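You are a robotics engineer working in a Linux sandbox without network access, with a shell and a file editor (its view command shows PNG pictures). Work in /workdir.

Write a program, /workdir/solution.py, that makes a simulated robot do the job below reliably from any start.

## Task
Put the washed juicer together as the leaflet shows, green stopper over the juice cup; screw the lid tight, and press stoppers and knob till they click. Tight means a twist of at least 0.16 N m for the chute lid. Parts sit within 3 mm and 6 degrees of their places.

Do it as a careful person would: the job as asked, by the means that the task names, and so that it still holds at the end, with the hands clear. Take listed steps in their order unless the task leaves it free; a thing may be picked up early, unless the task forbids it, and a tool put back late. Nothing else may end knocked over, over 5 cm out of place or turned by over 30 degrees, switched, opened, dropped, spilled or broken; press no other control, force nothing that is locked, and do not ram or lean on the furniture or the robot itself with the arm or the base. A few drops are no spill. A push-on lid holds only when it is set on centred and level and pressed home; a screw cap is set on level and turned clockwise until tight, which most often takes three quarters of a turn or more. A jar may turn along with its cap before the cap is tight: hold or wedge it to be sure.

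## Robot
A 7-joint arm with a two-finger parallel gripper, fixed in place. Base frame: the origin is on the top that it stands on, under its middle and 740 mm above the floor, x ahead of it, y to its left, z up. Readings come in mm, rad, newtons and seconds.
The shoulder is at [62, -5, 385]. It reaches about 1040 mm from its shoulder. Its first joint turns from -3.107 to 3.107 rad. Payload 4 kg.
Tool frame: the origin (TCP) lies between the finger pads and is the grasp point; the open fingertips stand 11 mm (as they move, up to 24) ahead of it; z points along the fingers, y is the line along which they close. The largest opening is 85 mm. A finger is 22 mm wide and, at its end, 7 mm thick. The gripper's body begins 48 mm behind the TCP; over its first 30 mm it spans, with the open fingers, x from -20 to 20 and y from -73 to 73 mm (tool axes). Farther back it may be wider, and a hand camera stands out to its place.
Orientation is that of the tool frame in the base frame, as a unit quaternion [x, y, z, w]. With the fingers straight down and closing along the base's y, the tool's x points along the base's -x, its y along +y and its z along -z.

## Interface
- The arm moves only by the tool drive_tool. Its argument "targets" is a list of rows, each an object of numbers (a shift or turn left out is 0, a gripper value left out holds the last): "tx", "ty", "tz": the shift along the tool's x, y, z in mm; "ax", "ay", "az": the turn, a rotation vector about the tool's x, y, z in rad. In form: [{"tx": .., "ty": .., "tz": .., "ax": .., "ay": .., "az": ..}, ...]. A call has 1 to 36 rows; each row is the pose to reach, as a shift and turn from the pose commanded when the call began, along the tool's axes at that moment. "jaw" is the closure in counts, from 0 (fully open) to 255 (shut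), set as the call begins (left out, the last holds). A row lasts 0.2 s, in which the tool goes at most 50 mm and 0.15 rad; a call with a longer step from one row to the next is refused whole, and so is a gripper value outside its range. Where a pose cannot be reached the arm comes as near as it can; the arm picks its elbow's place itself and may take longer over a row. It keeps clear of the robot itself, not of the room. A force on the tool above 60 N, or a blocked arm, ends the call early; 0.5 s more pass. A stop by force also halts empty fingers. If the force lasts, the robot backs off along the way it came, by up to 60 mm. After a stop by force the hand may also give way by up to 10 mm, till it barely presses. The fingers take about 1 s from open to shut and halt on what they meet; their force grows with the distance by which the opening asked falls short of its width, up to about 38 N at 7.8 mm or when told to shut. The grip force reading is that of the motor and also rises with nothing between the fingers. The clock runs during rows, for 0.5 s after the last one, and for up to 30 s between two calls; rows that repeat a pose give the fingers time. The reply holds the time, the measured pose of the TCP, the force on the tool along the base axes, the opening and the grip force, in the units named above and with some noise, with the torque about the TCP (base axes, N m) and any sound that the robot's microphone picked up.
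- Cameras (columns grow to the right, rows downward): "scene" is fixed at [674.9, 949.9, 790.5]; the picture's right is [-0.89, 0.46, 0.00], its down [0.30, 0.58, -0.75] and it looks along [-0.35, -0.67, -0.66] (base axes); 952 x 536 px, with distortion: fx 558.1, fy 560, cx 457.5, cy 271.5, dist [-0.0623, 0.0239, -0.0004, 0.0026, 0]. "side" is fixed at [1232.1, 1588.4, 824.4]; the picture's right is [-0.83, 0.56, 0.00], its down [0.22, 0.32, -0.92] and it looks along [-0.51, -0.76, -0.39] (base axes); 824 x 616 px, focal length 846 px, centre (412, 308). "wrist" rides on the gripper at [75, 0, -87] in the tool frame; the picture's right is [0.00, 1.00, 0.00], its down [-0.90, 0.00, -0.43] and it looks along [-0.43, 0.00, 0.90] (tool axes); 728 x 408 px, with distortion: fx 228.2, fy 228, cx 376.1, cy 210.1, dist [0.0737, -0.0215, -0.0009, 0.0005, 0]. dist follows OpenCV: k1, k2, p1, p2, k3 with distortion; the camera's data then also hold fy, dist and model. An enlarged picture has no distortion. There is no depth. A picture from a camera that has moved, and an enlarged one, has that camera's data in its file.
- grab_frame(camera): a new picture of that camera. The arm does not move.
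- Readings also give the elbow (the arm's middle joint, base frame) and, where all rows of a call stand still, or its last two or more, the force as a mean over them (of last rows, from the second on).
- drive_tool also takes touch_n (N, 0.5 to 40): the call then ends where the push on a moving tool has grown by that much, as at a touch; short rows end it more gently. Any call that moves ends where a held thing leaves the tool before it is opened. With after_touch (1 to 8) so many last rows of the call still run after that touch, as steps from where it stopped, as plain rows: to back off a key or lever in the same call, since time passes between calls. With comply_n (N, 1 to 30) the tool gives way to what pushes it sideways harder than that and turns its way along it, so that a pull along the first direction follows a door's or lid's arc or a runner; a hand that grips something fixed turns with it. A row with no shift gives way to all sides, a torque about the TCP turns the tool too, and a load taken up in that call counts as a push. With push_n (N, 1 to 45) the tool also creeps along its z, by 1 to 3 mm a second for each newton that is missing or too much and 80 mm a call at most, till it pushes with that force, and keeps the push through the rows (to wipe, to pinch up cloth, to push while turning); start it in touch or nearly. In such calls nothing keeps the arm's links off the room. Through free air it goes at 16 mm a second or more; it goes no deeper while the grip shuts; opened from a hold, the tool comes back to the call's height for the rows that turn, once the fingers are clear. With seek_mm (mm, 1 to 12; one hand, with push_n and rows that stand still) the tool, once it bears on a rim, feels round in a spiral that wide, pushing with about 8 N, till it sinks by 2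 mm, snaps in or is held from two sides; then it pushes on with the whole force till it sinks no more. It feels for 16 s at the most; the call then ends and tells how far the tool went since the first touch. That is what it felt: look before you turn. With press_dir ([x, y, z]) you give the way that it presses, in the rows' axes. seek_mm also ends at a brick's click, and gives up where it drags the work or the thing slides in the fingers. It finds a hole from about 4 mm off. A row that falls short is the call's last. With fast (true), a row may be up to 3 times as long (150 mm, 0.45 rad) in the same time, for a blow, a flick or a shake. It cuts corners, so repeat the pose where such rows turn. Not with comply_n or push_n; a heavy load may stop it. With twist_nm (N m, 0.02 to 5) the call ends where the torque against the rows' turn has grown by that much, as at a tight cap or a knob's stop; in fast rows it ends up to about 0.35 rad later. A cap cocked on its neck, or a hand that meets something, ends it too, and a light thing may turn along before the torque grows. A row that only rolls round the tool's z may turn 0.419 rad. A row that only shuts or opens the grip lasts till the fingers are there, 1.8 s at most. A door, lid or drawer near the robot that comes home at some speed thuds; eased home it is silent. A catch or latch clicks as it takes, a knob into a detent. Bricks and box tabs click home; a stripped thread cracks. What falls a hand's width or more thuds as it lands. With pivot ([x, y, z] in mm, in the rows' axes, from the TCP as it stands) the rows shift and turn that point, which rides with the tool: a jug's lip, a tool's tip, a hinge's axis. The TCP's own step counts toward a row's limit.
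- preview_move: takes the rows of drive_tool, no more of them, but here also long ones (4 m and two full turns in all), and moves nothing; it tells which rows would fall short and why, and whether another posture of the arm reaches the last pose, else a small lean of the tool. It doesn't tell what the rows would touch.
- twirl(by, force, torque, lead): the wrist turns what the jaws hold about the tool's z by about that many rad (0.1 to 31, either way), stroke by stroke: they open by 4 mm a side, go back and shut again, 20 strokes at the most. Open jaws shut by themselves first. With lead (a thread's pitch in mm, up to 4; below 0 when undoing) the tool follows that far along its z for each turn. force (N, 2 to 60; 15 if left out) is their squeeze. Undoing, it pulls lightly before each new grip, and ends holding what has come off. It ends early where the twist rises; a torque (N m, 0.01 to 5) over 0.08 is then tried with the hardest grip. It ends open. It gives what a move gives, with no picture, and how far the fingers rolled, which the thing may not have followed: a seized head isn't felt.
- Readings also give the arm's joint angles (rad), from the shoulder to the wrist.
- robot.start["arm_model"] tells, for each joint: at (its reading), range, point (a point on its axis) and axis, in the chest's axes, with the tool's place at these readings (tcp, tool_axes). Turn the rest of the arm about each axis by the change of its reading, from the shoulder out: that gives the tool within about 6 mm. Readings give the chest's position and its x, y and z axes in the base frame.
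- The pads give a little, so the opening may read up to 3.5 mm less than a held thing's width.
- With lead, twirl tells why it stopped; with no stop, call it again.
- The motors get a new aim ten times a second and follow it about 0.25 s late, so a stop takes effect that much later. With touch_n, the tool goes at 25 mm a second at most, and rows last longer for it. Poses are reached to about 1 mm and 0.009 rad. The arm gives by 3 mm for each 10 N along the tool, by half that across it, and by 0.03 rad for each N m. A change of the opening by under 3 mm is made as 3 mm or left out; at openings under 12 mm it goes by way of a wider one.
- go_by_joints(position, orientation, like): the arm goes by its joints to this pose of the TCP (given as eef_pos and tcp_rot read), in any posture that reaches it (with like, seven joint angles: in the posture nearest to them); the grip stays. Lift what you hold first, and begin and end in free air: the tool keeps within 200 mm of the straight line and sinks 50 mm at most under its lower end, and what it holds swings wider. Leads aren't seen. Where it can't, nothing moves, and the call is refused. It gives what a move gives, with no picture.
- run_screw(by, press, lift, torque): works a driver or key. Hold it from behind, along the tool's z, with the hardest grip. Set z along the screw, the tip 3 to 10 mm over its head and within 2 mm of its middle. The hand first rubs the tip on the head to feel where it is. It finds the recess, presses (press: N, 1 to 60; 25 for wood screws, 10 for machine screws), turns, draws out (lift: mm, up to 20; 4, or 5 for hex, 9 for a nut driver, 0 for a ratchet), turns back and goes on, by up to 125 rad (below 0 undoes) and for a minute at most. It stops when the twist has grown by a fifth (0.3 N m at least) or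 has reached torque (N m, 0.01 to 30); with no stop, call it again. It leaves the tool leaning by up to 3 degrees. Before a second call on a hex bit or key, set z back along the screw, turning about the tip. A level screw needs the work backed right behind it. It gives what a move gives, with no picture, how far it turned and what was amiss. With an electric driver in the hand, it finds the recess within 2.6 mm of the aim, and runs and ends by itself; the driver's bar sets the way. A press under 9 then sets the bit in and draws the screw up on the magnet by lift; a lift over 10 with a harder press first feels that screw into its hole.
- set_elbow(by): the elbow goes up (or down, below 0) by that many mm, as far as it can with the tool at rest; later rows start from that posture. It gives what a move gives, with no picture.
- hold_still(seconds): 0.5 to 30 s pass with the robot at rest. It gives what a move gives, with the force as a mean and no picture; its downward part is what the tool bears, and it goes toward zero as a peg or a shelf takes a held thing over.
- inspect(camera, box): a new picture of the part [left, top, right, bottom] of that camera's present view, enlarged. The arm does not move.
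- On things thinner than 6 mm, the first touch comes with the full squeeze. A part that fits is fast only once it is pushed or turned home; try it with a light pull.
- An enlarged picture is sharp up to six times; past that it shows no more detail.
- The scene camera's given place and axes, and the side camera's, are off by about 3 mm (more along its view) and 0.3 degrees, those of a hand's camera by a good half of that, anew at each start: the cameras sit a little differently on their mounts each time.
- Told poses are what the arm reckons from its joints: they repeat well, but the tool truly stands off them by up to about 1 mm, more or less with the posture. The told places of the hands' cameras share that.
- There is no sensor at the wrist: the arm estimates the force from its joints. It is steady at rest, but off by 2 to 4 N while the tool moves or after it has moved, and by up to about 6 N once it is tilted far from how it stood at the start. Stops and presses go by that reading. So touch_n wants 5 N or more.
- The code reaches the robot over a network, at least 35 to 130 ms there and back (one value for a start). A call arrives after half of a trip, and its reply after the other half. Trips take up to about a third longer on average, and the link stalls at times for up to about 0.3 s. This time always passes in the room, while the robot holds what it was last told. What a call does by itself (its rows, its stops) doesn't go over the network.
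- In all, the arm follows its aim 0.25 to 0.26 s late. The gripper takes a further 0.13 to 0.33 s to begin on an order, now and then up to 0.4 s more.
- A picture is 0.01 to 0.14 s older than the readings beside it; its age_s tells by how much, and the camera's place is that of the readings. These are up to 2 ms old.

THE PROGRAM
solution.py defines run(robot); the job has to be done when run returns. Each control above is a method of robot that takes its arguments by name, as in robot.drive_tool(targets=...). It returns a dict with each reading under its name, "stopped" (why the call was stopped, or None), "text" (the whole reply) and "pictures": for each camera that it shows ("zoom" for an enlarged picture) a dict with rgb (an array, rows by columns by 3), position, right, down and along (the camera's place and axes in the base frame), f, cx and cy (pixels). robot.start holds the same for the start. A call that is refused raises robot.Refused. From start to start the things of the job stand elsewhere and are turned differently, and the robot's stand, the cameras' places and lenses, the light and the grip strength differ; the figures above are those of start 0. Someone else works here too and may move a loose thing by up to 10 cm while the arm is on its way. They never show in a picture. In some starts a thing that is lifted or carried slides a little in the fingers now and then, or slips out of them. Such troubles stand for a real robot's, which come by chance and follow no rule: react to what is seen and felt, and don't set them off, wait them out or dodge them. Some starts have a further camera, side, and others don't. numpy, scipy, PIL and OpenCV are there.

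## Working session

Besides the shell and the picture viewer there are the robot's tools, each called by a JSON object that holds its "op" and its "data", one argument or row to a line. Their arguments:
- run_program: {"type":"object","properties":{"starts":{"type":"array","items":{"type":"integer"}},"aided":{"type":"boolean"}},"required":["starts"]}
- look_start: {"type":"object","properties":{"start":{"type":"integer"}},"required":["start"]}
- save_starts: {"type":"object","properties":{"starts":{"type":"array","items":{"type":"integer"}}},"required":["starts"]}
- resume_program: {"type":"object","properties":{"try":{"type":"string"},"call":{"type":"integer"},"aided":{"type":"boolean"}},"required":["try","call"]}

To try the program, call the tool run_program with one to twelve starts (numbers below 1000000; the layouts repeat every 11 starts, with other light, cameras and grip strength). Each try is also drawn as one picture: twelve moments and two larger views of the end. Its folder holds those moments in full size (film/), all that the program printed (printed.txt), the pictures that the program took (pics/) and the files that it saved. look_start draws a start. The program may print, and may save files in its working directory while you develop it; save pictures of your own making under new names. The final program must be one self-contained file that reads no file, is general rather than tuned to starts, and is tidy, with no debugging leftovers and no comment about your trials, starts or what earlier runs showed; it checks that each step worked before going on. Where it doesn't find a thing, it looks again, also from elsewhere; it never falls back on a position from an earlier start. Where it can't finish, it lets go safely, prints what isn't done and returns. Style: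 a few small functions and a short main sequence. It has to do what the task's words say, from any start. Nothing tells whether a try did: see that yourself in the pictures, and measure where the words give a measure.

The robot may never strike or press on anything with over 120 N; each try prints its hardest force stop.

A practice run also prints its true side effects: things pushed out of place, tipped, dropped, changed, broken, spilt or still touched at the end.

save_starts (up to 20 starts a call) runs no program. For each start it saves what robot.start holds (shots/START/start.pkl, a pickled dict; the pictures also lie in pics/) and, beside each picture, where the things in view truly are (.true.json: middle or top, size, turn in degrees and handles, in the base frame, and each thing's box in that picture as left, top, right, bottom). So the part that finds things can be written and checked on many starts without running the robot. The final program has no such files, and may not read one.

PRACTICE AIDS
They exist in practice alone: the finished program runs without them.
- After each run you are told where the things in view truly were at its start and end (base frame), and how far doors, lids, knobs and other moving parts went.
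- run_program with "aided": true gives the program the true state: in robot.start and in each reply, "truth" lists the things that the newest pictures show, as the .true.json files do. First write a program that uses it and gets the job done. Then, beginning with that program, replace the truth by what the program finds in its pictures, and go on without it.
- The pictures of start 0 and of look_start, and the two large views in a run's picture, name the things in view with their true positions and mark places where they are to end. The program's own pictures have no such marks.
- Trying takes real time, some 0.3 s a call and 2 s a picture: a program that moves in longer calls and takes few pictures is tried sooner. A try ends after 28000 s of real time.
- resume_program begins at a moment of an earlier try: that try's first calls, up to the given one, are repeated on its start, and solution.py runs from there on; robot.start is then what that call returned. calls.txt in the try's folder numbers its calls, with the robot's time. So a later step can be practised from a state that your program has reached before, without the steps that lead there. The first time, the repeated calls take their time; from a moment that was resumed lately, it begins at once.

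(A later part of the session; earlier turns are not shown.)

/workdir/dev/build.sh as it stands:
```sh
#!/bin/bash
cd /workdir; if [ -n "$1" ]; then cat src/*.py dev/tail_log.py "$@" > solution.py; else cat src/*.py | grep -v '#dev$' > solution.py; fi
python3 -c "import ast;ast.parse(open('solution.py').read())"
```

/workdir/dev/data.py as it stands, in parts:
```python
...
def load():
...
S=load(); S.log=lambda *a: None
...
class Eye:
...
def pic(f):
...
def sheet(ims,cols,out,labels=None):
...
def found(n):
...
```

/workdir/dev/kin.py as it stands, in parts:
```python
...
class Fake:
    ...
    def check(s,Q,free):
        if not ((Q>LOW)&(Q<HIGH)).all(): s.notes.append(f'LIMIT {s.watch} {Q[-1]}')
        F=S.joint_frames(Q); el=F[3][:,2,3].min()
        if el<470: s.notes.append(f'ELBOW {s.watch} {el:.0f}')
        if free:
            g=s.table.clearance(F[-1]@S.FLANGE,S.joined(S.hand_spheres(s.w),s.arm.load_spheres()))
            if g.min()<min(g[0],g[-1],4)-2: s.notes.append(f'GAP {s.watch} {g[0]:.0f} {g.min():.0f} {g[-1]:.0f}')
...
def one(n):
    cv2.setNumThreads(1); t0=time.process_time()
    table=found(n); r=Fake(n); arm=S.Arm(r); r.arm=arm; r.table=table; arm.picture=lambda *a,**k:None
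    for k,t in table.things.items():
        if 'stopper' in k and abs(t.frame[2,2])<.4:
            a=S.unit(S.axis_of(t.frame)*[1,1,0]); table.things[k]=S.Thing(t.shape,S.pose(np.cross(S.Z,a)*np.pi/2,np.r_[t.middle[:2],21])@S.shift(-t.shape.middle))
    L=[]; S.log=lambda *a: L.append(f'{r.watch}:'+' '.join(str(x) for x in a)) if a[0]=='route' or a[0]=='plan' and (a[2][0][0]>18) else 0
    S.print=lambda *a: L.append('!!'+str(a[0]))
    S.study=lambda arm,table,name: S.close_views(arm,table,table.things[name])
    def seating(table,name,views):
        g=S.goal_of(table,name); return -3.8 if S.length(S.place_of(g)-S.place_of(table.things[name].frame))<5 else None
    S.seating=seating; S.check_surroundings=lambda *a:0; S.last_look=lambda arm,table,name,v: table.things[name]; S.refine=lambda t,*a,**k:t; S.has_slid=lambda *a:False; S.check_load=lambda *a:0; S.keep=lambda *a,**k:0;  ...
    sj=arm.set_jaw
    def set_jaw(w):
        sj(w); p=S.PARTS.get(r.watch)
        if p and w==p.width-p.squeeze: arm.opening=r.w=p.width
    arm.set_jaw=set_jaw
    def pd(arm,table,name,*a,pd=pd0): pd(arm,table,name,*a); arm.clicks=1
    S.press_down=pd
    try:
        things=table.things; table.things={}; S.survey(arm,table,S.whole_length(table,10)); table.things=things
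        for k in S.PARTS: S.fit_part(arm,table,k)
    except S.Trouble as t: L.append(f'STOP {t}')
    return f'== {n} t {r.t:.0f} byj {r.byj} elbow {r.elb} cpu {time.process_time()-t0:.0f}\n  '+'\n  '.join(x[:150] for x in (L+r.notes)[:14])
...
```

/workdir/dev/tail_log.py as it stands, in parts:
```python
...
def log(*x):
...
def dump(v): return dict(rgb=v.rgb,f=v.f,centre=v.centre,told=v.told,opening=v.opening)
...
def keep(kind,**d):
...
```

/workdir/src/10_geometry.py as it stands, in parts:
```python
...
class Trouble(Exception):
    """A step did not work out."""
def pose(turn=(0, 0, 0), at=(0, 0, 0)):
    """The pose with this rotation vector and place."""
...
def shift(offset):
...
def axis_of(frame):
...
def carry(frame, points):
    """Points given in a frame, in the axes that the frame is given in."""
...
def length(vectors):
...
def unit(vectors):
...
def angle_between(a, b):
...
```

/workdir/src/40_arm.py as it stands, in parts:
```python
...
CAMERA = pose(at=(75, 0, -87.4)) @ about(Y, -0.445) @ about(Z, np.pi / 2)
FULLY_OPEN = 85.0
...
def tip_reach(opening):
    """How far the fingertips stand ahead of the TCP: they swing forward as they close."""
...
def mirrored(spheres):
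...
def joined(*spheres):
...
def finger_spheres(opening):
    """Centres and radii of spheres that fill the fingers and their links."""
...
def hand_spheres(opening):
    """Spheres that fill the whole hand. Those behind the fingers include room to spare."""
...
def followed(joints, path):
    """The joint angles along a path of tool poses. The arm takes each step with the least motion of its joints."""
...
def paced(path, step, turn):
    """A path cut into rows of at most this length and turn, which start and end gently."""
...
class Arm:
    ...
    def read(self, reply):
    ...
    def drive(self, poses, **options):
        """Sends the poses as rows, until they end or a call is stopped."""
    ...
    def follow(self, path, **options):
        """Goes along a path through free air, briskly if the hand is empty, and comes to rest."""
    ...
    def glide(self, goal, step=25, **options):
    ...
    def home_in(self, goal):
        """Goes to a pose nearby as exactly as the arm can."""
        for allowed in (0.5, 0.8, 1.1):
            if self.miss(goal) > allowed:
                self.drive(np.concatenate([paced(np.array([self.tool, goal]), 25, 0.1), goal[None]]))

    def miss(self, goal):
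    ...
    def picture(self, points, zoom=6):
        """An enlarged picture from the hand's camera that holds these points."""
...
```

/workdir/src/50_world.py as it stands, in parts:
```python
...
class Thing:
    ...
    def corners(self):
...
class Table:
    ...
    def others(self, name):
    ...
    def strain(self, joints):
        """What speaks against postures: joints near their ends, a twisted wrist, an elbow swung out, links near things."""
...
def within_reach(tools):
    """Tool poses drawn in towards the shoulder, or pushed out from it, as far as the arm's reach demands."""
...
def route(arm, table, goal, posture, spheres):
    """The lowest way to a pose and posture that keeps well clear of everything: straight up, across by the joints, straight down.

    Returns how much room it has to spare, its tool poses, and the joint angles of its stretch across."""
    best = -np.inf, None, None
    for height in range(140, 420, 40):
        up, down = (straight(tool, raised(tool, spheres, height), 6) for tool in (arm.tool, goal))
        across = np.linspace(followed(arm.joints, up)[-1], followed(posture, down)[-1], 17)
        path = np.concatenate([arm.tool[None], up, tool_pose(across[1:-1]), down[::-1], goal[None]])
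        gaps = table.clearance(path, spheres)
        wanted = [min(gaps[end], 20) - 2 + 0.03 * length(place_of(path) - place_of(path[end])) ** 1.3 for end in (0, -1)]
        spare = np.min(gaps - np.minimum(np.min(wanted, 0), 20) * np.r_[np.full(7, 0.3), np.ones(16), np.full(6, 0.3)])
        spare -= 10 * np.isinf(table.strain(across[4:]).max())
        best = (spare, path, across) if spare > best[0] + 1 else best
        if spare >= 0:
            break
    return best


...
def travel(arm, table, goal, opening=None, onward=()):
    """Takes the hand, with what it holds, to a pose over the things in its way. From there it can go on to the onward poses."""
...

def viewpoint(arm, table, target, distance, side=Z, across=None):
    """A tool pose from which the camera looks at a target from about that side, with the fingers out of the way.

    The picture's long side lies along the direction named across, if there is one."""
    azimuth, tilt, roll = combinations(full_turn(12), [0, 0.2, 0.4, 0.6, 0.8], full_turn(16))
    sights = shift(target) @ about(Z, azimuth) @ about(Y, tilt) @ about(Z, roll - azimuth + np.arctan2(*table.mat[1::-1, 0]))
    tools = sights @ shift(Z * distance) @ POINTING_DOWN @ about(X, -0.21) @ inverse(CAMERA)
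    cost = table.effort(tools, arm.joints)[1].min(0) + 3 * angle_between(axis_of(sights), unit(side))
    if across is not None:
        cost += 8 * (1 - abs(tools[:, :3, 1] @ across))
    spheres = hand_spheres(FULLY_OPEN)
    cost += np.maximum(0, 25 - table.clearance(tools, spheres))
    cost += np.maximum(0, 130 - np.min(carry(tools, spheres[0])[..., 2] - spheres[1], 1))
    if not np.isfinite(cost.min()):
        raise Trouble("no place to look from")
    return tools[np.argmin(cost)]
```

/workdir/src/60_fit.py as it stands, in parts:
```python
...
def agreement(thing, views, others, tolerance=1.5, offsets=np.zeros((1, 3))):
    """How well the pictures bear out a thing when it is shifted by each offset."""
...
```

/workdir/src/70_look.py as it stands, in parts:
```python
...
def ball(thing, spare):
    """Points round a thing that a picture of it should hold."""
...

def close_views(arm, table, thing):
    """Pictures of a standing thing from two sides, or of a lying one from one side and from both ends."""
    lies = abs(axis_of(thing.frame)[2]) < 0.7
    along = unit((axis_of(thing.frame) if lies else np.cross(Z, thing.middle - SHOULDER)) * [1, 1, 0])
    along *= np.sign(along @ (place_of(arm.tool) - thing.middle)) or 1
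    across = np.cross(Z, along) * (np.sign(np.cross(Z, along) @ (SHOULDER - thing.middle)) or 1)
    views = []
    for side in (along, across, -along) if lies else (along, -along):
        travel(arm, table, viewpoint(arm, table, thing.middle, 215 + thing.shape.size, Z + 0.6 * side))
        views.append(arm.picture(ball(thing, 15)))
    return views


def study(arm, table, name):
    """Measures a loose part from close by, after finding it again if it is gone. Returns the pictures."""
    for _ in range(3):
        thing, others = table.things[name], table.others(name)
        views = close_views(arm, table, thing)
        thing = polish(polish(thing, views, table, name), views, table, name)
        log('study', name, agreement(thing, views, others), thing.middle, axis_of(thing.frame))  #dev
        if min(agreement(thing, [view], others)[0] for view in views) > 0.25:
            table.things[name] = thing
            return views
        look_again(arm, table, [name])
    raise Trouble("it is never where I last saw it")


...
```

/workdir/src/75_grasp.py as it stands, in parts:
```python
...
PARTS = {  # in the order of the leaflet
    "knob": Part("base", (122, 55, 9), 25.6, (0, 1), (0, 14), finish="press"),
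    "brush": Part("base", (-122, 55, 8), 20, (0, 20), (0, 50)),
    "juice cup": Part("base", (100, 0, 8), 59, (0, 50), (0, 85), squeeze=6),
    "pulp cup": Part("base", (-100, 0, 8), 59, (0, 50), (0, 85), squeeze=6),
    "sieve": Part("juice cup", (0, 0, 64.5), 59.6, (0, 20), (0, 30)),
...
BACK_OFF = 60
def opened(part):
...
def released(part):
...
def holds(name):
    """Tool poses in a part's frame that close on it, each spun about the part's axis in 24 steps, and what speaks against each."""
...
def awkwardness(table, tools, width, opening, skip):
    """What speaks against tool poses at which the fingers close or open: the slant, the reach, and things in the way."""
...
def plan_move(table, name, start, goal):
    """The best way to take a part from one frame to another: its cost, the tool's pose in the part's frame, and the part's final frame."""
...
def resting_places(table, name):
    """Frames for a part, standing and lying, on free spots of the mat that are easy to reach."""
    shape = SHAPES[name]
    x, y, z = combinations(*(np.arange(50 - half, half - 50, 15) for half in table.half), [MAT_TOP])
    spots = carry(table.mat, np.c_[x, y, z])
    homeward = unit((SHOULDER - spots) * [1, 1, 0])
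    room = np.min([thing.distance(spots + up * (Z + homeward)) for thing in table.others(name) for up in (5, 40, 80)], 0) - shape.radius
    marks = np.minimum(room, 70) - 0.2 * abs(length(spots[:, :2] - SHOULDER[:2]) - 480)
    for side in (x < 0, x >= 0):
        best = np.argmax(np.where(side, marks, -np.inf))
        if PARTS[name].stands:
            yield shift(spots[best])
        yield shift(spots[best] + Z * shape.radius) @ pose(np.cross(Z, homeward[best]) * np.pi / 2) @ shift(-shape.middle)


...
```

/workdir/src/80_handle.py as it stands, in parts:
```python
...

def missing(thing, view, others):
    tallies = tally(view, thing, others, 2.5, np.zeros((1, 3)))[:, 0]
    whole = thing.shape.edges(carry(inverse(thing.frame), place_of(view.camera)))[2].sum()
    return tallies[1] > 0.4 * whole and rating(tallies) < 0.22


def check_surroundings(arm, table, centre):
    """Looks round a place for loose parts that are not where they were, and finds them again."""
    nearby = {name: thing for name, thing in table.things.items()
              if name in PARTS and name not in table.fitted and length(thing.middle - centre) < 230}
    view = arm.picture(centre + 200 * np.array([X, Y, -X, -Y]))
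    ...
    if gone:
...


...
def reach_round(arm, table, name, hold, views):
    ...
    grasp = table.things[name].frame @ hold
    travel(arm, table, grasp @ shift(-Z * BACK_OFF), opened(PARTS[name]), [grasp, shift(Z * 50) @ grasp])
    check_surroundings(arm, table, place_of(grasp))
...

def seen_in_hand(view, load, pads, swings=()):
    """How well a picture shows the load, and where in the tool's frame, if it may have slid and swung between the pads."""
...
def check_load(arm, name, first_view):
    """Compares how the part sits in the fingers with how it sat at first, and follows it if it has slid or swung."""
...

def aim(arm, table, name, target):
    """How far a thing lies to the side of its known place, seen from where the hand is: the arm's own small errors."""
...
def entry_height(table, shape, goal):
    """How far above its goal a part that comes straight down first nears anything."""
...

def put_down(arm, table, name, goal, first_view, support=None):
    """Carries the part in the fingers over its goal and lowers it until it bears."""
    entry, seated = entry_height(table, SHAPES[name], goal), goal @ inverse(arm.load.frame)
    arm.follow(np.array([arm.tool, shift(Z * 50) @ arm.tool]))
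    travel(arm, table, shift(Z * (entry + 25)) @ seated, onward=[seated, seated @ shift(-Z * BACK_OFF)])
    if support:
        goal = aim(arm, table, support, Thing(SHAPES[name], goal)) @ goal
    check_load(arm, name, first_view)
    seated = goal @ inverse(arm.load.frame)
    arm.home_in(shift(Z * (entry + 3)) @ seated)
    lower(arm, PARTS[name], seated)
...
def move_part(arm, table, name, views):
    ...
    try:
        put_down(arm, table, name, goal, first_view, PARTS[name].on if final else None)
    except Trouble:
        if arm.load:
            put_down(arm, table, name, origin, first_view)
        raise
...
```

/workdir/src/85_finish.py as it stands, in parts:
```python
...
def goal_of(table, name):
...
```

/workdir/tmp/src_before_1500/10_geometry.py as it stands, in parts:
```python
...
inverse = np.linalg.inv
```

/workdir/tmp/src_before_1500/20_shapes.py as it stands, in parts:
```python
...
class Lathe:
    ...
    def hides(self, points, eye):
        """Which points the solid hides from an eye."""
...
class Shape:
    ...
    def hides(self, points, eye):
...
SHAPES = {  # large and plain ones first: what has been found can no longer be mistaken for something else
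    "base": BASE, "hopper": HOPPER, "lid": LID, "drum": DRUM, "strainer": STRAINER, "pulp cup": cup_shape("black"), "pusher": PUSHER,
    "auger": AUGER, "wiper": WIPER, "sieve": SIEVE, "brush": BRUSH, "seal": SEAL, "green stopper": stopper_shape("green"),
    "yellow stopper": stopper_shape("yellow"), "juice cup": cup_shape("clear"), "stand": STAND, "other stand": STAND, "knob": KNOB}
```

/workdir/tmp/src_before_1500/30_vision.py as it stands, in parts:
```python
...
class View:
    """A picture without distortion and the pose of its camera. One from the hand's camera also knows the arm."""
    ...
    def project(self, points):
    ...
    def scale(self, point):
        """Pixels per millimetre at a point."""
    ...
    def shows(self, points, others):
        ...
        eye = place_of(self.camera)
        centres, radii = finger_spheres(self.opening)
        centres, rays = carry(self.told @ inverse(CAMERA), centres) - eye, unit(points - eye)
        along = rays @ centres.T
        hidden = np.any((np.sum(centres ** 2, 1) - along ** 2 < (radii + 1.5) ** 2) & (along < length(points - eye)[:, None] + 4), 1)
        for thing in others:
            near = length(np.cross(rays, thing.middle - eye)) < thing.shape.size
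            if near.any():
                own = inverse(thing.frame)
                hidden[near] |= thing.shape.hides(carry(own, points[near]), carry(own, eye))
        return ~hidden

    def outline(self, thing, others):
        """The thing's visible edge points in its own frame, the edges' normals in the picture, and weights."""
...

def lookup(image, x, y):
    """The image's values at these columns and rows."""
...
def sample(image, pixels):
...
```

```bash
cd /workdir/dev; export OMP_NUM_THREADS=1 OPENBLAS_NUM_THREADS=1; cat > r1.py <<'E'
from data import *
import time
table=found(0)
goal=S.goal_of(table,'knob')
tools,cost=S.holds('knob'); print(tools.shape)
part=S.PARTS['knob']
pl=S.awkwardness(table,goal@tools,part.width,S.released(part),'knob').min(1)
lean=np.degrees(S.angle_between(S.axis_of(tools[:,0]),-S.Z))
for fr in S.resting_places(table,'knob'):
    print(fr[:3,3],S.axis_of(fr))
    pk=S.awkwardness(table,fr@tools,part.width,S.opened(part),'knob').min(1)
    for l in np.unique(lean.round()):
        m=lean.round()==l
        if np.isfinite(pk[m].min()) and 30<l<115: print('  ',l,m.sum(),pk[m].min().round(1),pl[m].min().round(1),(pk+pl+cost)[m].min().round(1))
for f in [table.things['knob'].frame,*S.resting_places(table,'knob')]:
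    print([round(S.plan_move(table,'knob',f,r)[0],1) for r in S.resting_places(table,'knob')])
E
timeout 300 python3 r1.py
```

```text
(911, 24, 4, 4)
[ 347.07 -301.8    12.  ] [0. 0. 1.]
   34.0 62 2.3 1.8 9.8
   45.0 64 2.7 2.0 11.6
   56.0 64 5.5 4.5 16.5
[ 353.58 -308.65   24.8 ] [-0.69  0.72  0.  ]
   67.0 32 2.6 inf inf
   68.0 32 3.2 inf inf
   79.0 58 1.9 inf inf
   90.0 50 1.5 inf inf
   101.0 56 1.6 inf inf
   112.0 30 2.5 inf inf
   113.0 30 4.9 inf inf
[421.84 343.23  12.  ] [0. 0. 1.]
   34.0 62 2.3 1.8 9.6
   45.0 64 2.6 2.0 11.5
   56.0 64 4.5 4.5 15.6
[428.69 349.73  24.8 ] [-0.73 -0.69  0.  ]
   45.0 64 7.7 2.0 inf
   56.0 64 2.4 4.5 14.6
   67.0 32 2.2 inf inf
   68.0 32 2.0 inf inf
   79.0 58 0.6 inf inf
   90.0 50 0.6 inf inf
   101.0 56 0.6 inf inf
   112.0 30 0.7 inf inf
   113.0 30 3.4 inf inf
[inf, np.float64(7.4), inf, np.float64(6.3)]
[np.float64(5.9), inf, np.float64(5.9), np.float64(15.5)]
[inf, np.float64(8.6), inf, np.float64(7.5)]
[np.float64(5.9), inf, np.float64(5.9), np.float64(14.6)]
[np.float64(15.5), np.float64(7.5), np.float64(14.6), np.float64(6.2)]
```

```bash
cd /workdir; grep -nE "study knob|TROUBLE|doubtful \['" runs/021_start43/log.txt | head -20 | cut -c1-150; grep -nE "TROUBLE|doubtful \['" runs/021_start34/log.txt | head | cut -c1-150; ls runs/021_start43/pics | head -5; ls runs/021_start43/pics | wc -l; sed -n 1,30p dev/q7.py; cat dev/q4.py | head -20
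```

```text
75:study knob [0.59] [ 492.14 -243.85   21.45] [0. 0. 1.]
96:study knob [0.6] [ 492.16 -243.39   21.45] [0. 0. 1.]
131:study knob [0.64] [ 491.95 -243.76   21.45] [0. 0. 1.]
139:doubtful ['knob'] ['knob']
152:TROUBLE knob: the knob had moved
163:study knob [0.63] [ 510.14 -166.66   20.42] [0.01 0.01 1.  ]
205:study knob [0.58] [401.08  51.52  31.29] [-0.  0.  1.]
440:TROUBLE drum: stopped in row 3: the force on the tool passed its limit at 60 N (the readings are from after the stop); the commanded pose is now t
997:TROUBLE hopper: stopped in row 14: the arm was blocked (upper arm on something outside); the commanded pose is now the measured one
85:doubtful ['green stopper'] ['green stopper']
98:TROUBLE knob: the green stopper had moved
117:doubtful ['green stopper'] ['green stopper']
130:TROUBLE knob: the green stopper had moved
340:TROUBLE pulp cup: the arm does not get there
358:TROUBLE pulp cup: the arm does not get there
376:TROUBLE pulp cup: the arm does not get there
394:TROUBLE pulp cup: the arm does not get there
411:TROUBLE pulp cup: the arm does not get there
429:TROUBLE pulp cup: the arm does not get there
000_scene.json
000_scene.png
000_side.json
000_side.png
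000_wrist.json
404
from data import *
from S import *
def jac(q):
    T=tool_pose(np.vstack([q,q+1e-4*np.eye(7)]))
    return np.c_[(place_of(T[1:])-place_of(T[0]))/1000, turn_of(T[1:]@inverse(T[0]))].T/1e-4, T[0]
def track(q,path,W=np.ones(7),k=0,ref=np.zeros(7),M=np.ones(7)):
    out=[]
    for T in path:
        for it in range(3):
            J,C=jac(q); e=np.r_[(place_of(T)-place_of(C))/1000,turn_of(T@inverse(C))]
            P=(J*W).T@np.linalg.inv((J*W)@J.T+1e-5*np.eye(6))
            q=q+P@e+(k*(np.eye(7)-P@J)@((ref-q)*M) if it==0 else 0)
        out.append(q)
    return np.array(out)
def moves(run):
    L=open(run+'/log.txt').read().split('\n'); prev=None; pre=None
    for l in L:
        if 'previ' in l: pre=l if pre is None else 'second'
        m=re.search(r'\| q \[(.*?)\]',l)
        if m:
            q=np.array(m[1].split(','),float)
            if prev is not None and 'drive' in l and 'stopped' not in l: yield prev,q,pre,l.split()[0]
            prev=q; pre=None
if __name__=='__main__':
    n=0
    for q0,q1,pre,no in moves('/workdir/runs/021_start33'):
        if pre is None or pre=='second': continue
        a,b=tool_pose(q0),tool_pose(q1); sp=hand_spheres(85); up=raised(a,sp,140)
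        path=np.concatenate([a[None],straight(a,up,6),swing(up,b,np.sum(q0[[4,6]]-q1[[4,6]]))[1:]])
        e=track(q0,paced(path,35,.12))[-1]
from data import *
from S import *
def pair(f):
    d=pickle.load(open(f,'rb')); eye=Eye(); eye.camera_error=d['error']; eye.gains=d['gains']
    return d['name'],Thing(SHAPES[d['name']],d['load']),undump(d['first'],eye),undump(d['now'],eye)
if __name__=='__main__':
    ims=[];lab=[]
    for a in sys.argv[1:]:
        s,n=a.split('/'); name,load,v0,v1=pair(glob.glob(f'/workdir/runs/{s[:3]}_start{s[4:]}/load_{n}.pkl')[0])
        for v in (v0,v1):
            t=Thing(load.shape,v.told@inverse(CAMERA)@load.frame); ims.append(crop(v,t,370,[])); lab.append(a+name)
    sheet(ims,4,'a.png',lab)
```

```bash
cd /workdir; sed -n 66,139p runs/021_start43/log.txt | grep -E "inspe|study" | cut -c1-100; ls runs/021_start43/pics | grep png | sed -n 14,50p | tr '\n' ' '; echo; sed -n 70,85p runs/021_start34/log.txt | grep -E "inspe|doubt" | cut -c1-100;  ls runs/021_start34/pics | grep png | sed -n 14,30p | tr '\n' ' '
```

```text
#50 inspe box=[315, 126, 437, 194]  TRUE [491.0, -245.0, 22.0] tilt 0 yaw -88.0
#53 inspe box=[316, 124, 437, 192]  TRUE [491.0, -245.0, 22.0] tilt 0 yaw -88.0
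study knob [0.59] [ 492.14 -243.85   21.45] [0. 0. 1.]
#56 inspe box=[256, 87, 519, 235]  TRUE [491.0, -245.0, 22.0] tilt 0 yaw -88.0
#59 inspe box=[240, 89, 500, 235]  TRUE [491.0, -245.0, 22.0] tilt 0 yaw -88.0
#62 inspe box=[247, 88, 511, 236]  TRUE [491.0, -245.0, 22.0] tilt 0 yaw -88.0
#65 inspe box=[241, 88, 501, 234]  TRUE [491.0, -245.0, 22.0] tilt 0 yaw -88.0
#70 inspe box=[316, 126, 437, 194]  TRUE [491.0, -245.0, 22.0] tilt 0 yaw -88.0
#73 inspe box=[316, 126, 438, 194]  TRUE [491.0, -245.0, 22.0] tilt 0 yaw -88.0
study knob [0.6] [ 492.16 -243.39   21.45] [0. 0. 1.]
#76 inspe box=[256, 86, 519, 234]  TRUE [491.0, -245.0, 22.0] tilt 0 yaw -88.0
#79 inspe box=[240, 89, 500, 235]  TRUE [491.0, -245.0, 22.0] tilt 0 yaw -88.0
#82 inspe box=[246, 88, 511, 236]  TRUE [491.0, -245.0, 22.0] tilt 0 yaw -88.0
#85 inspe box=[240, 89, 500, 235]  TRUE [491.0, -245.0, 22.0] tilt 0 yaw -88.0
#94 inspe box=[314, 125, 435, 193]  TRUE [491.0, -245.0, 22.0] tilt 0 yaw -88.0
#98 inspe box=[317, 125, 438, 193]  TRUE [491.0, -245.0, 22.0] tilt 0 yaw -88.0
#107 inspe box=[316, 124, 437, 192]  TRUE [491.0, -245.0, 22.0] tilt 0 yaw -88.0
study knob [0.64] [ 491.95 -243.76   21.45] [0. 0. 1.]
#112 inspe box=[11, 4, 666, 371]  TRUE [499.0, -209.0, 22.0] tilt 0 yaw -89.0
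#113 inspe box=[315, 171, 437, 239]  TRUE [509.0, -167.0, 22.0] tilt 0 yaw -90.0
043_zoom.png 047_zoom.png 050_zoom.png 054_zoom.png 058_zoom.png 062_zoom.png 065_zoom.png 069_zoom.png 072_zoom.png 075_zoom.png 081_zoom.png 085_zoom.png 088_zoom.png 091_zoom.png 095_zoom.png 098_zoom.png 109_zoom.png 113_zoom.png 124_zoom.png 130_zoom.png 131_zoom.png 134_zoom.png 137_zoom.png 140_zoom.png 143_zoom.png 150_zoom.png 154_zoom.png 164_zoom.png 165_zoom.png 172_zoom.png 177_zoom.png 178_zoom.png 187_zoom.png 190_zoom.png 196_zoom.png 207_zoom.png 211_zoom.png 
#51 inspe box=[316, 125, 437, 193]  TRUE [89.0, -386.0, 22.0] tilt 0 yaw -46.0
#55 inspe box=[315, 125, 437, 193]  TRUE [89.0, -386.0, 22.0] tilt 0 yaw -46.0
#60 inspe box=[47, 6, 702, 373]  TRUE [89.0, -386.0, 22.0] tilt 0 yaw -46.0
#61 inspe box=[258, 325, 379, 393]  TRUE [89.0, -386.0, 22.0] tilt 0 yaw -46.0
doubtful ['green stopper'] ['green stopper']
044_zoom.png 048_zoom.png 051_zoom.png 055_zoom.png 060_zoom.png 065_zoom.png 071_zoom.png 072_zoom.png 076_zoom.png 079_zoom.png 082_zoom.png 086_zoom.png 095_zoom.png 099_zoom.png 104_zoom.png 105_zoom.png 108_zoom.png 
```

```bash
cd /workdir/dev; export OMP_NUM_THREADS=1; cat > r2.py <<'E'
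from data import *
ims=[];lab=[]
for run,ns in (('021_start43',[58,62,81,85]),('021_start34',[71,72,104,105])):
    st=pickle.load(open(f'/workdir/runs/{run}/state_survey.pkl','rb')); eye=Eye(); eye.camera_error=st['error']; eye.gains=st['gains']
    for n in ns:
        v=S.View(pic(f'/workdir/runs/{run}/pics/{n:03d}_zoom.png'),eye)
        e=(np.min(np.split(v.edge_distances,8),0)==0)
        g=np.max(np.hypot(*(cv2.Sobel(v.smooth,cv2.CV_32F,*o,scale=8) for o in((1,0),(0,1)))),2)
        print(run,n,v.rgb.shape,v.f,v.rgb.mean((0,1)),eye.gains,np.percentile(g,[25,50,75,90]))
        im=v.rgb.copy(); im[e]=(255,0,255); ims.append(cv2.resize(im,None,fx=.75,fy=.75,interpolation=cv2.INTER_AREA)); lab.append(n)
sheet(ims,2,'a.png',lab)
E
python3 r2.py
```

```text
021_start43 58 (409, 728, 3) 1370.0 [100.88 101.6   95.39] [1.34 1.4  1.51] [ 20.2   31.11  61.15 175.69]
021_start43 62 (409, 728, 3) 1380.8 [64.72 63.02 57.34] [1.34 1.4  1.51] [15.59 21.82 31.95 69.57]
021_start43 81 (409, 728, 3) 1380.8 [108.17 109.26 102.9 ] [1.34 1.4  1.51] [ 20.57  31.79  62.15 180.33]
021_start43 85 (409, 728, 3) 1369.0 [61.65 60.08 54.7 ] [1.34 1.4  1.51] [15.37 21.55 31.6  68.64]
021_start34 71 (409, 728, 3) 263.5 [112.09 116.71 114.52] [0.9  0.92 0.94] [ 25.17  42.62 112.85 334.27]
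021_start34 72 (409, 728, 3) 1413.4 [80.14 86.88 88.32] [0.9  0.92 0.94] [15.21 21.02 29.33 56.8 ]
021_start34 104 (409, 728, 3) 263.5 [113.6  118.26 116.02] [0.9  0.92 0.94] [ 25.22  42.98 113.99 335.36]
021_start34 105 (409, 728, 3) 1402.0 [77.55 83.98 85.36] [0.9  0.92 0.94] [15.14 20.88 28.99 54.92]
```

View /workdir/pics/a.png

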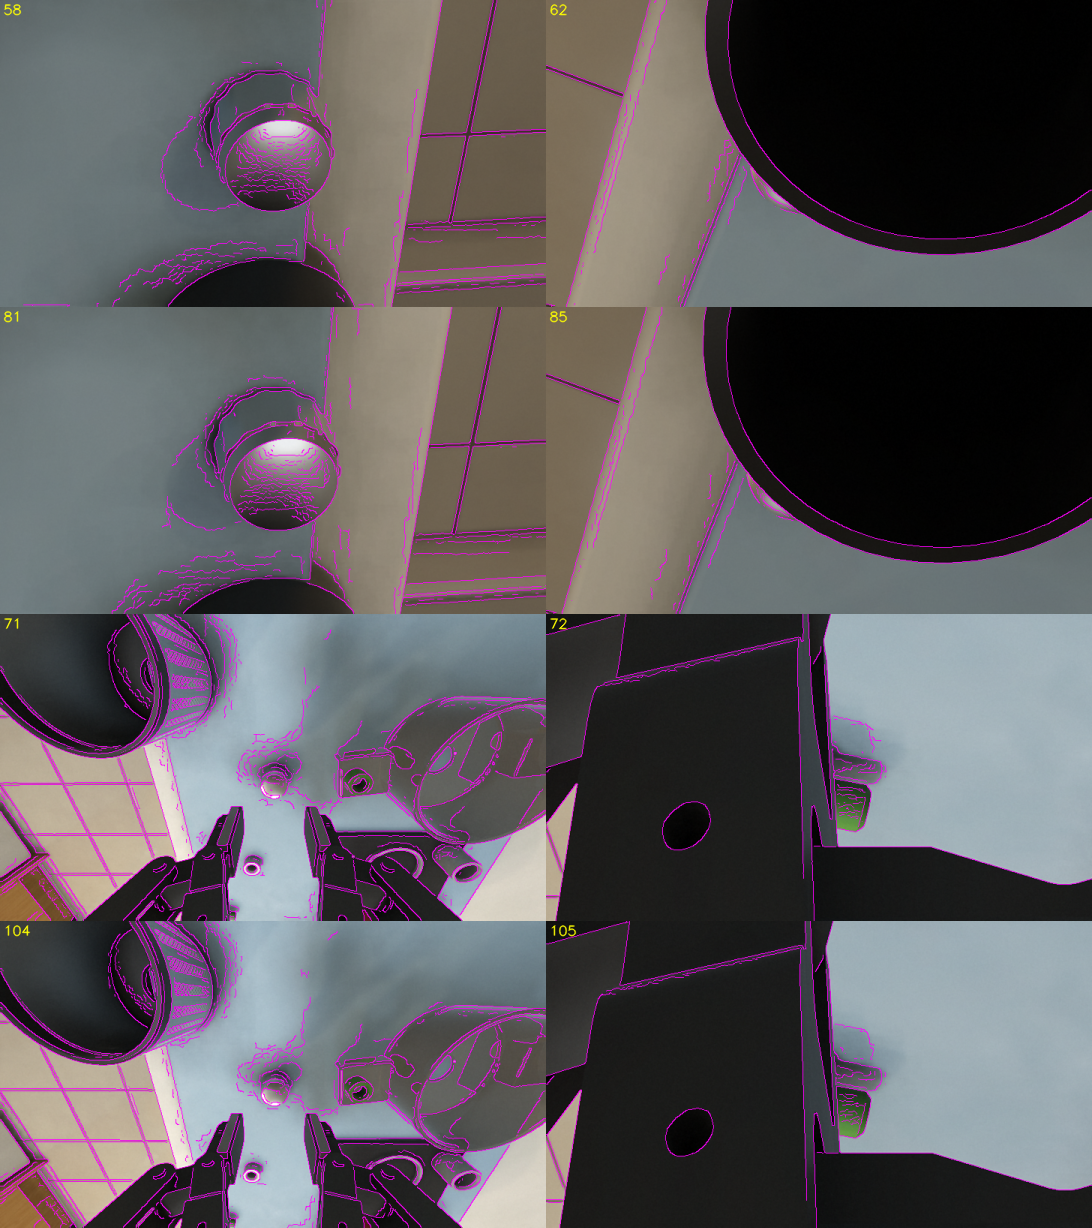

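```bash
cd /workdir/dev; export OMP_NUM_THREADS=1; cp -r ../src ../tmp/src_before_1630; cat > r2.py <<'E'
from data import *
ims=[];lab=[]
for run,ns,ws in (('021_start34',[71],[39.6]),('021_start43',[130],[39.6]),('021_start43',[0],[85])):
    st=pickle.load(open(f'/workdir/runs/{run}/state_survey.pkl','rb')); eye=Eye(); eye.camera_error=st['error']; eye.gains=st['gains']
    for n,w in zip(ns,ws):
        v=S.View(pic(f'/workdir/runs/{run}/pics/{n:03d}_zoom.png' if n else f'/workdir/runs/{run}/pics/000_wrist.png'),eye)
        im=cv2.resize(np.clip(v.rgb*2.,0,255).astype('u1'),None,fx=2,fy=2)
        side,tip=w/2,S.tip_reach(w)
        extra=S.mirrored([(x, 12.7 + (side - 5.9) * share, -78 + (tip + 33) * share, 9) for x in (-10, 10) for share in (0.3,0.55,0.8,1)])
        for (C,R),col in ((S.finger_spheres(w),(255,0,255)),(extra,(0,255,255))):
            P=S.carry(v.told@S.inverse(S.CAMERA),C)
            for p,r in zip(P,R):
                x,y=v.project(p)*2; cv2.circle(im,(int(x),int(y)),int(2*r*v.scale(p)),col,1)
        ims.append(im[430:,150:-150]); lab.append(n)
sheet(ims,1,'a.png',lab)
E
python3 r2.py
```

```text
(no output)
```

View /workdir/pics/a.png

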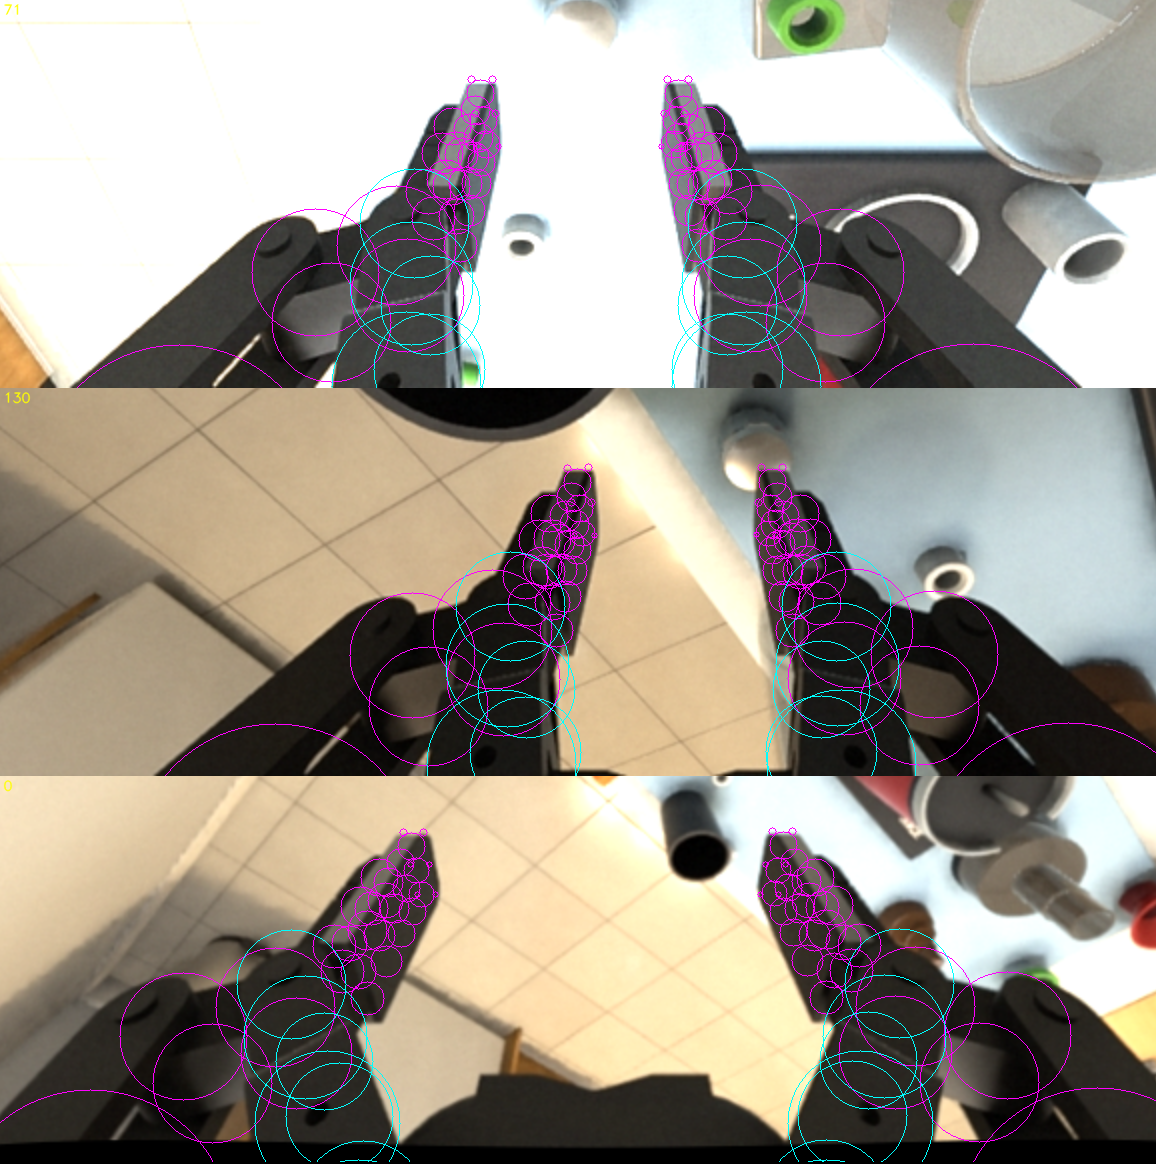

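```bash
cd /workdir; python3 - <<'E'
import re
def sub(f,a,b):
    s=open(f).read(); assert s.count(a)==1,(f,a,s.count(a)); open(f,'w').write(s.replace(a,b))
sub('src/30_vision.py','''        centres, radii = finger_spheres(self.opening)
        centres, rays = carry(self.told @ inverse(CAMERA), centres) - eye, unit(points - eye)
        along = rays @ centres.T
        hidden = np.any((np.sum(centres ** 2, 1) - along ** 2 < (radii + 1.5) ** 2) & (along < length(points - eye)[:, None] + 4), 1)
        for thing in others:
            near = length(np.cross(rays, thing.middle - eye)) < thing.shape.size
            if near.any():
                own = inverse(thing.frame)
                hidden[near] |= thing.shape.hides(carry(own, points[near]), carry(own, eye))
        return ~hidden
''','''        centres, radii = joined(finger_spheres(self.opening), mirrored([(5, y, tip_reach(self.opening) - 66, 26) for y in (10, 30, 50)]))
        centres = carry(self.told @ inverse(CAMERA), centres) - eye
        along = unit(points - eye) @ centres.T
        behind_hand = (np.sum(centres ** 2, 1) - along ** 2 < (radii + 1.5) ** 2) & (along < length(points - eye)[:, None] + 4)
        return ~behind_hand.any(1) & ~hidden_by(others, points, eye)
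''')
sub('src/30_vision.py','''def lookup(image, x, y):''','''def hidden_by(things, points, eye):
    """Which points these things hide from an eye."""
    hidden, rays = np.zeros(len(points), bool), unit(points - eye)
    for thing in things:
        near = length(np.cross(rays, thing.middle - eye)) < thing.shape.size
        if near.any():
            own = inverse(thing.frame)
            hidden[near] |= thing.shape.hides(carry(own, points[near]), carry(own, eye))
    return hidden


def lookup(image, x, y):''')
sub('src/50_world.py','''def viewpoint(arm, table, target, distance, side=Z, across=None):
    """A tool pose from which the camera looks at a target from about that side, with the fingers out of the way.

    The picture's long side lies along the direction named across, if there is one."""''','''def viewpoint(arm, table, target, distance, side, across=None, name=None):
    """A tool pose from which the camera looks at a target from about that side, with the fingers out of the way.

    The picture's long side lies along the direction called across, and nothing stands before the thing named."""''')
sub('src/50_world.py','''    spheres = hand_spheres(FULLY_OPEN)
    cost += np.maximum(0, 25''','''    if name:
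        points, eyes = table.things[name].corners[::5], target + distance * axis_of(sights[::16])
        cost += 4 * np.repeat([hidden_by(table.others(name), points, eye).mean() for eye in eyes], 16)
    spheres = hand_spheres(FULLY_OPEN)
    cost += np.maximum(0, 25''')
sub('src/70_look.py','''def close_views(arm, table, thing):
    """Pictures of a standing thing from two sides, or of a lying one from one side and from both ends."""
''','''def close_views(arm, table, name):
    """Pictures of a standing thing from two sides, or of a lying one from one side and from both ends."""
    thing = table.things[name]
''')
sub('src/70_look.py','Z + 0.6 * side))','Z + 0.6 * side, name=name))')
sub('src/70_look.py','''        views = close_views(arm, table, thing)''','''        views = close_views(arm, table, name)''')
sub('src/70_look.py','''        if min(agreement(thing, [view], others)[0] for view in views) > 0.25:''','''        if agreement(thing, views, others)[0] > 0.3 and not any(missing(thing, view, others) for view in views):''')
s=open('src/80_handle.py').read()
i=s.index('def missing('); j=s.index('def check_surroundings')
miss=s[i:j]; s=s[:i]+s[j:]
i=s.index('def seen_in_hand('); j=s.index('def aim(')
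s=s[:i]+'''def edge_profiles(view, load, points):
    """How much of an edge a picture shows above and below points of the load, in steps of 0.1 mm."""
    placed = carry(view.told @ inverse(CAMERA) @ load.frame, points)
    pixels = view.project(placed[:, None] + np.outer(np.arange(-120, 121) / 10, view.told[:3, 1]))
    slopes = np.sum(np.gradient(sample(view.smooth, pixels), axis=1) ** 2, -1) * view.holds(pixels)
    slopes /= slopes + 9 * np.median(np.append(slopes[slopes > 0], 1))
    return slopes - ndimage.uniform_filter1d(slopes, 25)


def has_slid(arm, first_view):
    """Whether the edges of the part in the fingers have shifted since a first picture was taken."""
    view = arm.picture(ball(arm.carried, 15))
    keep('load', name=arm.robot.watch, load=arm.load.frame, first=dump(first_view), now=dump(view), error=arm.camera_error, gains=arm.gains, truth=arm.robot.true)  #dev
    points, normals, weights = first_view.outline(Thing(arm.load.shape, first_view.told @ inverse(CAMERA) @ arm.load.frame), [])
    before, after = (edge_profiles(each, arm.load, points) for each in (first_view, view))
    pattern = before[:, 100:-100] * (weights * normals[:, 1] ** 2)[:, None]
    matches = np.array([np.sum(pattern * after[:, start:start + 41]) for start in range(201)])
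    log('slid?', (np.argmax(matches) - 100) / 10, round(matches[92:109].max() / np.r_[matches[:88], matches[113:]].max(), 2))  #dev
    return matches[92:109].max() < 0.75 * np.r_[matches[:88], matches[113:]].max()


'''+s[j:]
open('src/80_handle.py','w').write(s)
sub('src/70_look.py','def study(',miss.replace('''others):
''','''others):
    """Whether a picture should show a thing and does not."""
''',1)+'def study(')
sub('src/80_handle.py','''def put_down(arm, table, name, goal, first_view, support=None):
    """Carries the part in the fingers over its goal and lowers it until it bears."""
    entry, seated = entry_height(table, SHAPES[name], goal), goal @ inverse(arm.load.frame)
    arm.follow(np.array([arm.tool, shift(Z * 50) @ arm.tool]))
    travel(arm, table, shift(Z * (entry + 25)) @ seated, onward=[seated, seated @ shift(-Z * BACK_OFF)])
    if support:
        goal = aim(arm, table, support, Thing(SHAPES[name], goal)) @ goal
    check_load(arm, name, first_view)
    seated = goal @ inverse(arm.load.frame)
''','''def put_down(arm, table, name, goal, support=None, first_view=None):
    """Carries the part in the fingers over its goal, sees that it is still held as it was, and lowers it until it bears."""
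    entry, seated = entry_height(table, SHAPES[name], goal), goal @ inverse(arm.load.frame)
    arm.follow(np.array([arm.tool, shift(Z * 50) @ arm.tool]))
    travel(arm, table, shift(Z * (entry + 25)) @ seated, onward=[seated, seated @ shift(-Z * BACK_OFF)])
    if support:
        seated = aim(arm, table, support, Thing(SHAPES[name], goal)) @ seated
    if first_view and has_slid(arm, first_view):
        raise Trouble("it slid in the fingers")
''')
sub('src/80_handle.py','''        put_down(arm, table, name, goal, first_view, PARTS[name].on if final else None)''','''        put_down(arm, table, name, goal, *((PARTS[name].on, first_view) if final else ()))''')
sub('src/80_handle.py','''put_down(arm, table, name, origin, first_view)''','''put_down(arm, table, name, origin)''')
sub('src/40_arm.py','''        """Goes to a pose nearby as exactly as the arm can."""
        for allowed in (0.5, 0.8, 1.1):
            if self.miss(goal) > allowed:
                self.drive(np.concatenate([paced(np.array([self.tool, goal]), 25, 0.1), goal[None]]))
''','''        """Goes to a pose nearby as exactly as the arm can, unless it meets something."""
        for allowed in (0.5, 0.8, 1.1):
            if self.miss(goal) > allowed:
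                self.drive(np.concatenate([paced(np.array([self.tool, goal]), 25, 0.1), goal[None]]), touch_n=10)
                if self.stopped:
                    break
''')
sub('src/75_grasp.py','''        yield shift(spots[best] + Z * shape.radius) @ pose(np.cross(Z, homeward[best]) * np.pi / 2) @ shift(-shape.middle)''','''        for angle in (np.pi / 2, -np.pi / 2):
            yield shift(spots[best] + Z * shape.radius) @ pose(np.cross(Z, homeward[best]) * angle) @ shift(-shape.middle)''')
sub('dev/kin.py','S.close_views(arm,table,table.things[name])','S.close_views(arm,table,name); S.lower=lambda arm,part,seated: arm.glide(seated,step=4)')
sub('dev/kin.py','''    table=found(n); r=''','''    table=found(n)
    if n==0: table.things['knob']=S.Thing(S.KNOB,S.pose((0,np.pi/2,0),(542,-45,12.8)))
    r=''')
E
cd dev; export OMP_NUM_THREADS=1 OPENBLAS_NUM_THREADS=1; timeout 570 python3 kin.py 0 2 3 4 5 6 7 8
```

```text
== 0 t 531 byj 0 elbow 6 cpu 108
  green stopper:plan green stopper [(inf, True), (39.0, False), (22.7, False), (19.9, False), (20.1, False)]
  ELBOW knob 445
  ELBOW knob 448
  ELBOW knob 456
  ELBOW knob 463
  ELBOW knob 397
  ELBOW knob 382
  ELBOW knob 368
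  ELBOW knob 368
  ELBOW knob 371
  ELBOW pusher 460
  ELBOW pusher 428
  ELBOW pusher 428
  ELBOW pusher 435
== 2 t 512 byj 1 elbow 11 cpu 89
  
== 3 t 543 byj 9 elbow 6 cpu 99
  green stopper:plan green stopper [(inf, True), (24.6, False), (23.0, False), (22.7, False), (40.1, False)]
  ELBOW sieve 441
  ELBOW sieve 441
  ELBOW sieve 447
  ELBOW hopper 460
  ELBOW hopper 460
  ELBOW hopper 467
== 4 t 557 byj 0 elbow 13 cpu 125
  yellow stopper:plan yellow stopper [(inf, True), (21.8, False), (19.4, False), (20.7, False), (38.6, False)]
  seal:plan seal [(inf, True), (21.7, False), (56.2, False), (36.2, False), (36.4, False), (36.3, False)]
  ELBOW sieve 460
  ELBOW sieve 460
  ELBOW sieve 466
  ELBOW sieve 442
  ELBOW sieve 426
  ELBOW sieve 420
  ELBOW sieve 420
  ELBOW sieve 411
  ELBOW sieve 419
  ELBOW seal 377
  ELBOW seal 361
  ELBOW seal 358
== 5 t 549 byj 5 elbow 8 cpu 101
  pusher:plan pusher [(inf, True), (12.0, False), (12.5, False), (11.8, False), (12.4, False)]
  ELBOW hopper 432
  ELBOW hopper 423
  ELBOW hopper 423
  ELBOW hopper 430
  ELBOW hopper 466
  ELBOW pusher 460
  ELBOW pusher 460
  ELBOW pusher 466
== 6 t 528 byj 2 elbow 11 cpu 91
  pulp cup:plan pulp cup [(inf, True), (11.5, False), (12.8, False), (10.6, False), (36.0, False)]
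  pulp cup:route -5.1
  ELBOW juice cup 452
  ELBOW juice cup 452
  ELBOW juice cup 457
  ELBOW pulp cup 466
== 7 t 524 byj 0 elbow 10 cpu 103
  seal:plan seal [(inf, True), (19.7, False), (36.1, False), (36.4, False), (18.2, False), (56.2, False), (36.5, False)]
  ELBOW sieve 470
  ELBOW sieve 470
  ELBOW seal 466
  ELBOW seal 387
  ELBOW seal 371
  ELBOW seal 367
  ELBOW seal 367
  ELBOW seal 368
  ELBOW seal 445
== 8 t 567 byj 3 elbow 9 cpu 106
  pulp cup:plan pulp cup [(inf, True), (10.8, False), (12.9, False), (12.2, False), (12.8, False)]
  pulp cup:route -4.1
  yellow stopper:plan yellow stopper [(inf, True), (21.0, False), (20.0, False), (21.4, False), (38.5, False)]
  ELBOW brush 468
  ELBOW brush 468
  ELBOW yellow stopper 443
  ELBOW yellow stopper 443
  ELBOW yellow stopper 448
  ELBOW yellow stopper 467
  ELBOW yellow stopper 469
  LIMIT hopper [ 1.02  0.41  0.4   1.63 -1.1   0.86 -3.18]
  LIMIT hopper [ 1.01  0.44  0.24  1.56 -0.5   1.12 -2.33]
```

```bash
cd /workdir/dev; export OMP_NUM_THREADS=1 OPENBLAS_NUM_THREADS=1; python3 - <<'E'
s=open('kin.py').read()
s=s.replace("s.notes.append(f'LIMIT {s.watch} {Q[-1]}')","s.notes.append(f'LIMIT {s.watch} {Q[0]} {Q[-1]} '+'>'.join(f.name for f in traceback.extract_stack()[-8:-3]))").replace('import time','import time,traceback').replace('el<470','el<340').replace('x[:150]','x[:220]')
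open('kin.py','w').write(s)
E
timeout 570 python3 kin.py 8 9 10 1
```

```text
== 8 t 567 byj 3 elbow 9 cpu 97
  pulp cup:plan pulp cup [(inf, True), (10.8, False), (12.9, False), (12.2, False), (12.8, False)]
  pulp cup:route -4.1
  yellow stopper:plan yellow stopper [(inf, True), (21.0, False), (20.0, False), (21.4, False), (38.5, False)]
  LIMIT hopper [ 0.9   0.98  0.23  1.86 -2.01  0.79 -2.08] [ 1.02  0.41  0.4   1.63 -1.1   0.86 -3.18] move_part>put_down>travel>follow>drive
  LIMIT hopper [ 1.02  0.41  0.4   1.63 -1.1   0.86 -3.18] [ 1.01  0.44  0.24  1.56 -0.5   1.12 -2.33] fit_part>move_part>put_down>travel>go_by_joints
== 9 t 551 byj 2 elbow 5 cpu 96
  yellow stopper:plan yellow stopper [(inf, True), (21.6, False), (18.8, False), (19.5, False), (37.7, False)]
  green stopper:plan green stopper [(inf, True), (20.2, False), (18.7, False), (19.9, False), (38.0, False)]
== 10 t 531 byj 0 elbow 5 cpu 111
  seal:plan seal [(inf, True), (17.9, False), (56.2, False), (37.0, False), (17.9, False), (56.3, False), (37.2, False)]
  pusher:plan pusher [(inf, True), (12.4, False), (13.5, False), (12.8, False), (13.8, False)]
== 1 t 512 byj 0 elbow 3 cpu 86
  pulp cup:plan pulp cup [(inf, True), (12.0, False), (11.8, False), (10.3, False), (13.1, False)]
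  pulp cup:route -4.4
```

```bash
cd /workdir; cat > dev/ed.py <<'E'
def sub(f,a,b):
    f='/workdir/'+f; s=open(f).read(); assert s.count(a)==1,(f,a,s.count(a)); open(f,'w').write(s.replace(a,b))
E
cd dev; python3 - <<'E'
from ed import sub
sub('src/50_world.py','''    best = -np.inf, None, None
    for index in np.argsort(costs)[:np.isfinite(costs).sum()]:
        if best[0] < -3 and np.isfinite(table.strain(followed(options[index], onward)).max()):
            best = max(best, route(arm, table, goal, options[index], spheres), key=lambda found: found[0])
''','''    options, costs, best = options[np.isfinite(costs)], costs[np.isfinite(costs)], (-np.inf, None, None)
    costs += [np.minimum(table.strain(followed(option, onward)), 60).mean() for option in options]
    for option in options[np.argsort(costs)][np.sort(costs) < costs.min(initial=np.inf) + 8]:
        if best[0] < -3:
            best = max(best, route(arm, table, goal, option, spheres), key=lambda found: found[0])
''')
sub('src/80_handle.py','[grasp, shift(Z * 50) @ grasp])','[grasp, within_reach(shift(Z * 160) @ grasp)])')
E
export OMP_NUM_THREADS=1 OPENBLAS_NUM_THREADS=1; timeout 570 python3 kin.py 8 3 5 4 | grep -v ":plan"
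```

```text
== 8 t 567 byj 3 elbow 9 cpu 92
  pulp cup:route -4.1
  LIMIT hopper [ 0.9   0.98  0.23  1.86 -2.01  0.79 -2.08] [ 1.02  0.41  0.4   1.63 -1.1   0.86 -3.18] move_part>put_down>travel>follow>drive
  LIMIT hopper [ 1.02  0.41  0.4   1.63 -1.1   0.86 -3.18] [ 1.01  0.44  0.24  1.56 -0.5   1.12 -2.33] fit_part>move_part>put_down>travel>go_by_joints
== 3 t 543 byj 9 elbow 6 cpu 78
== 5 t 549 byj 5 elbow 8 cpu 83
== 4 t 557 byj 0 elbow 13 cpu 101
```

```bash
cd /workdir; dev/build.sh dev/t_all.py; python3 -m pyflakes solution.py 2>/dev/null | head
```

```text
(no output)
```

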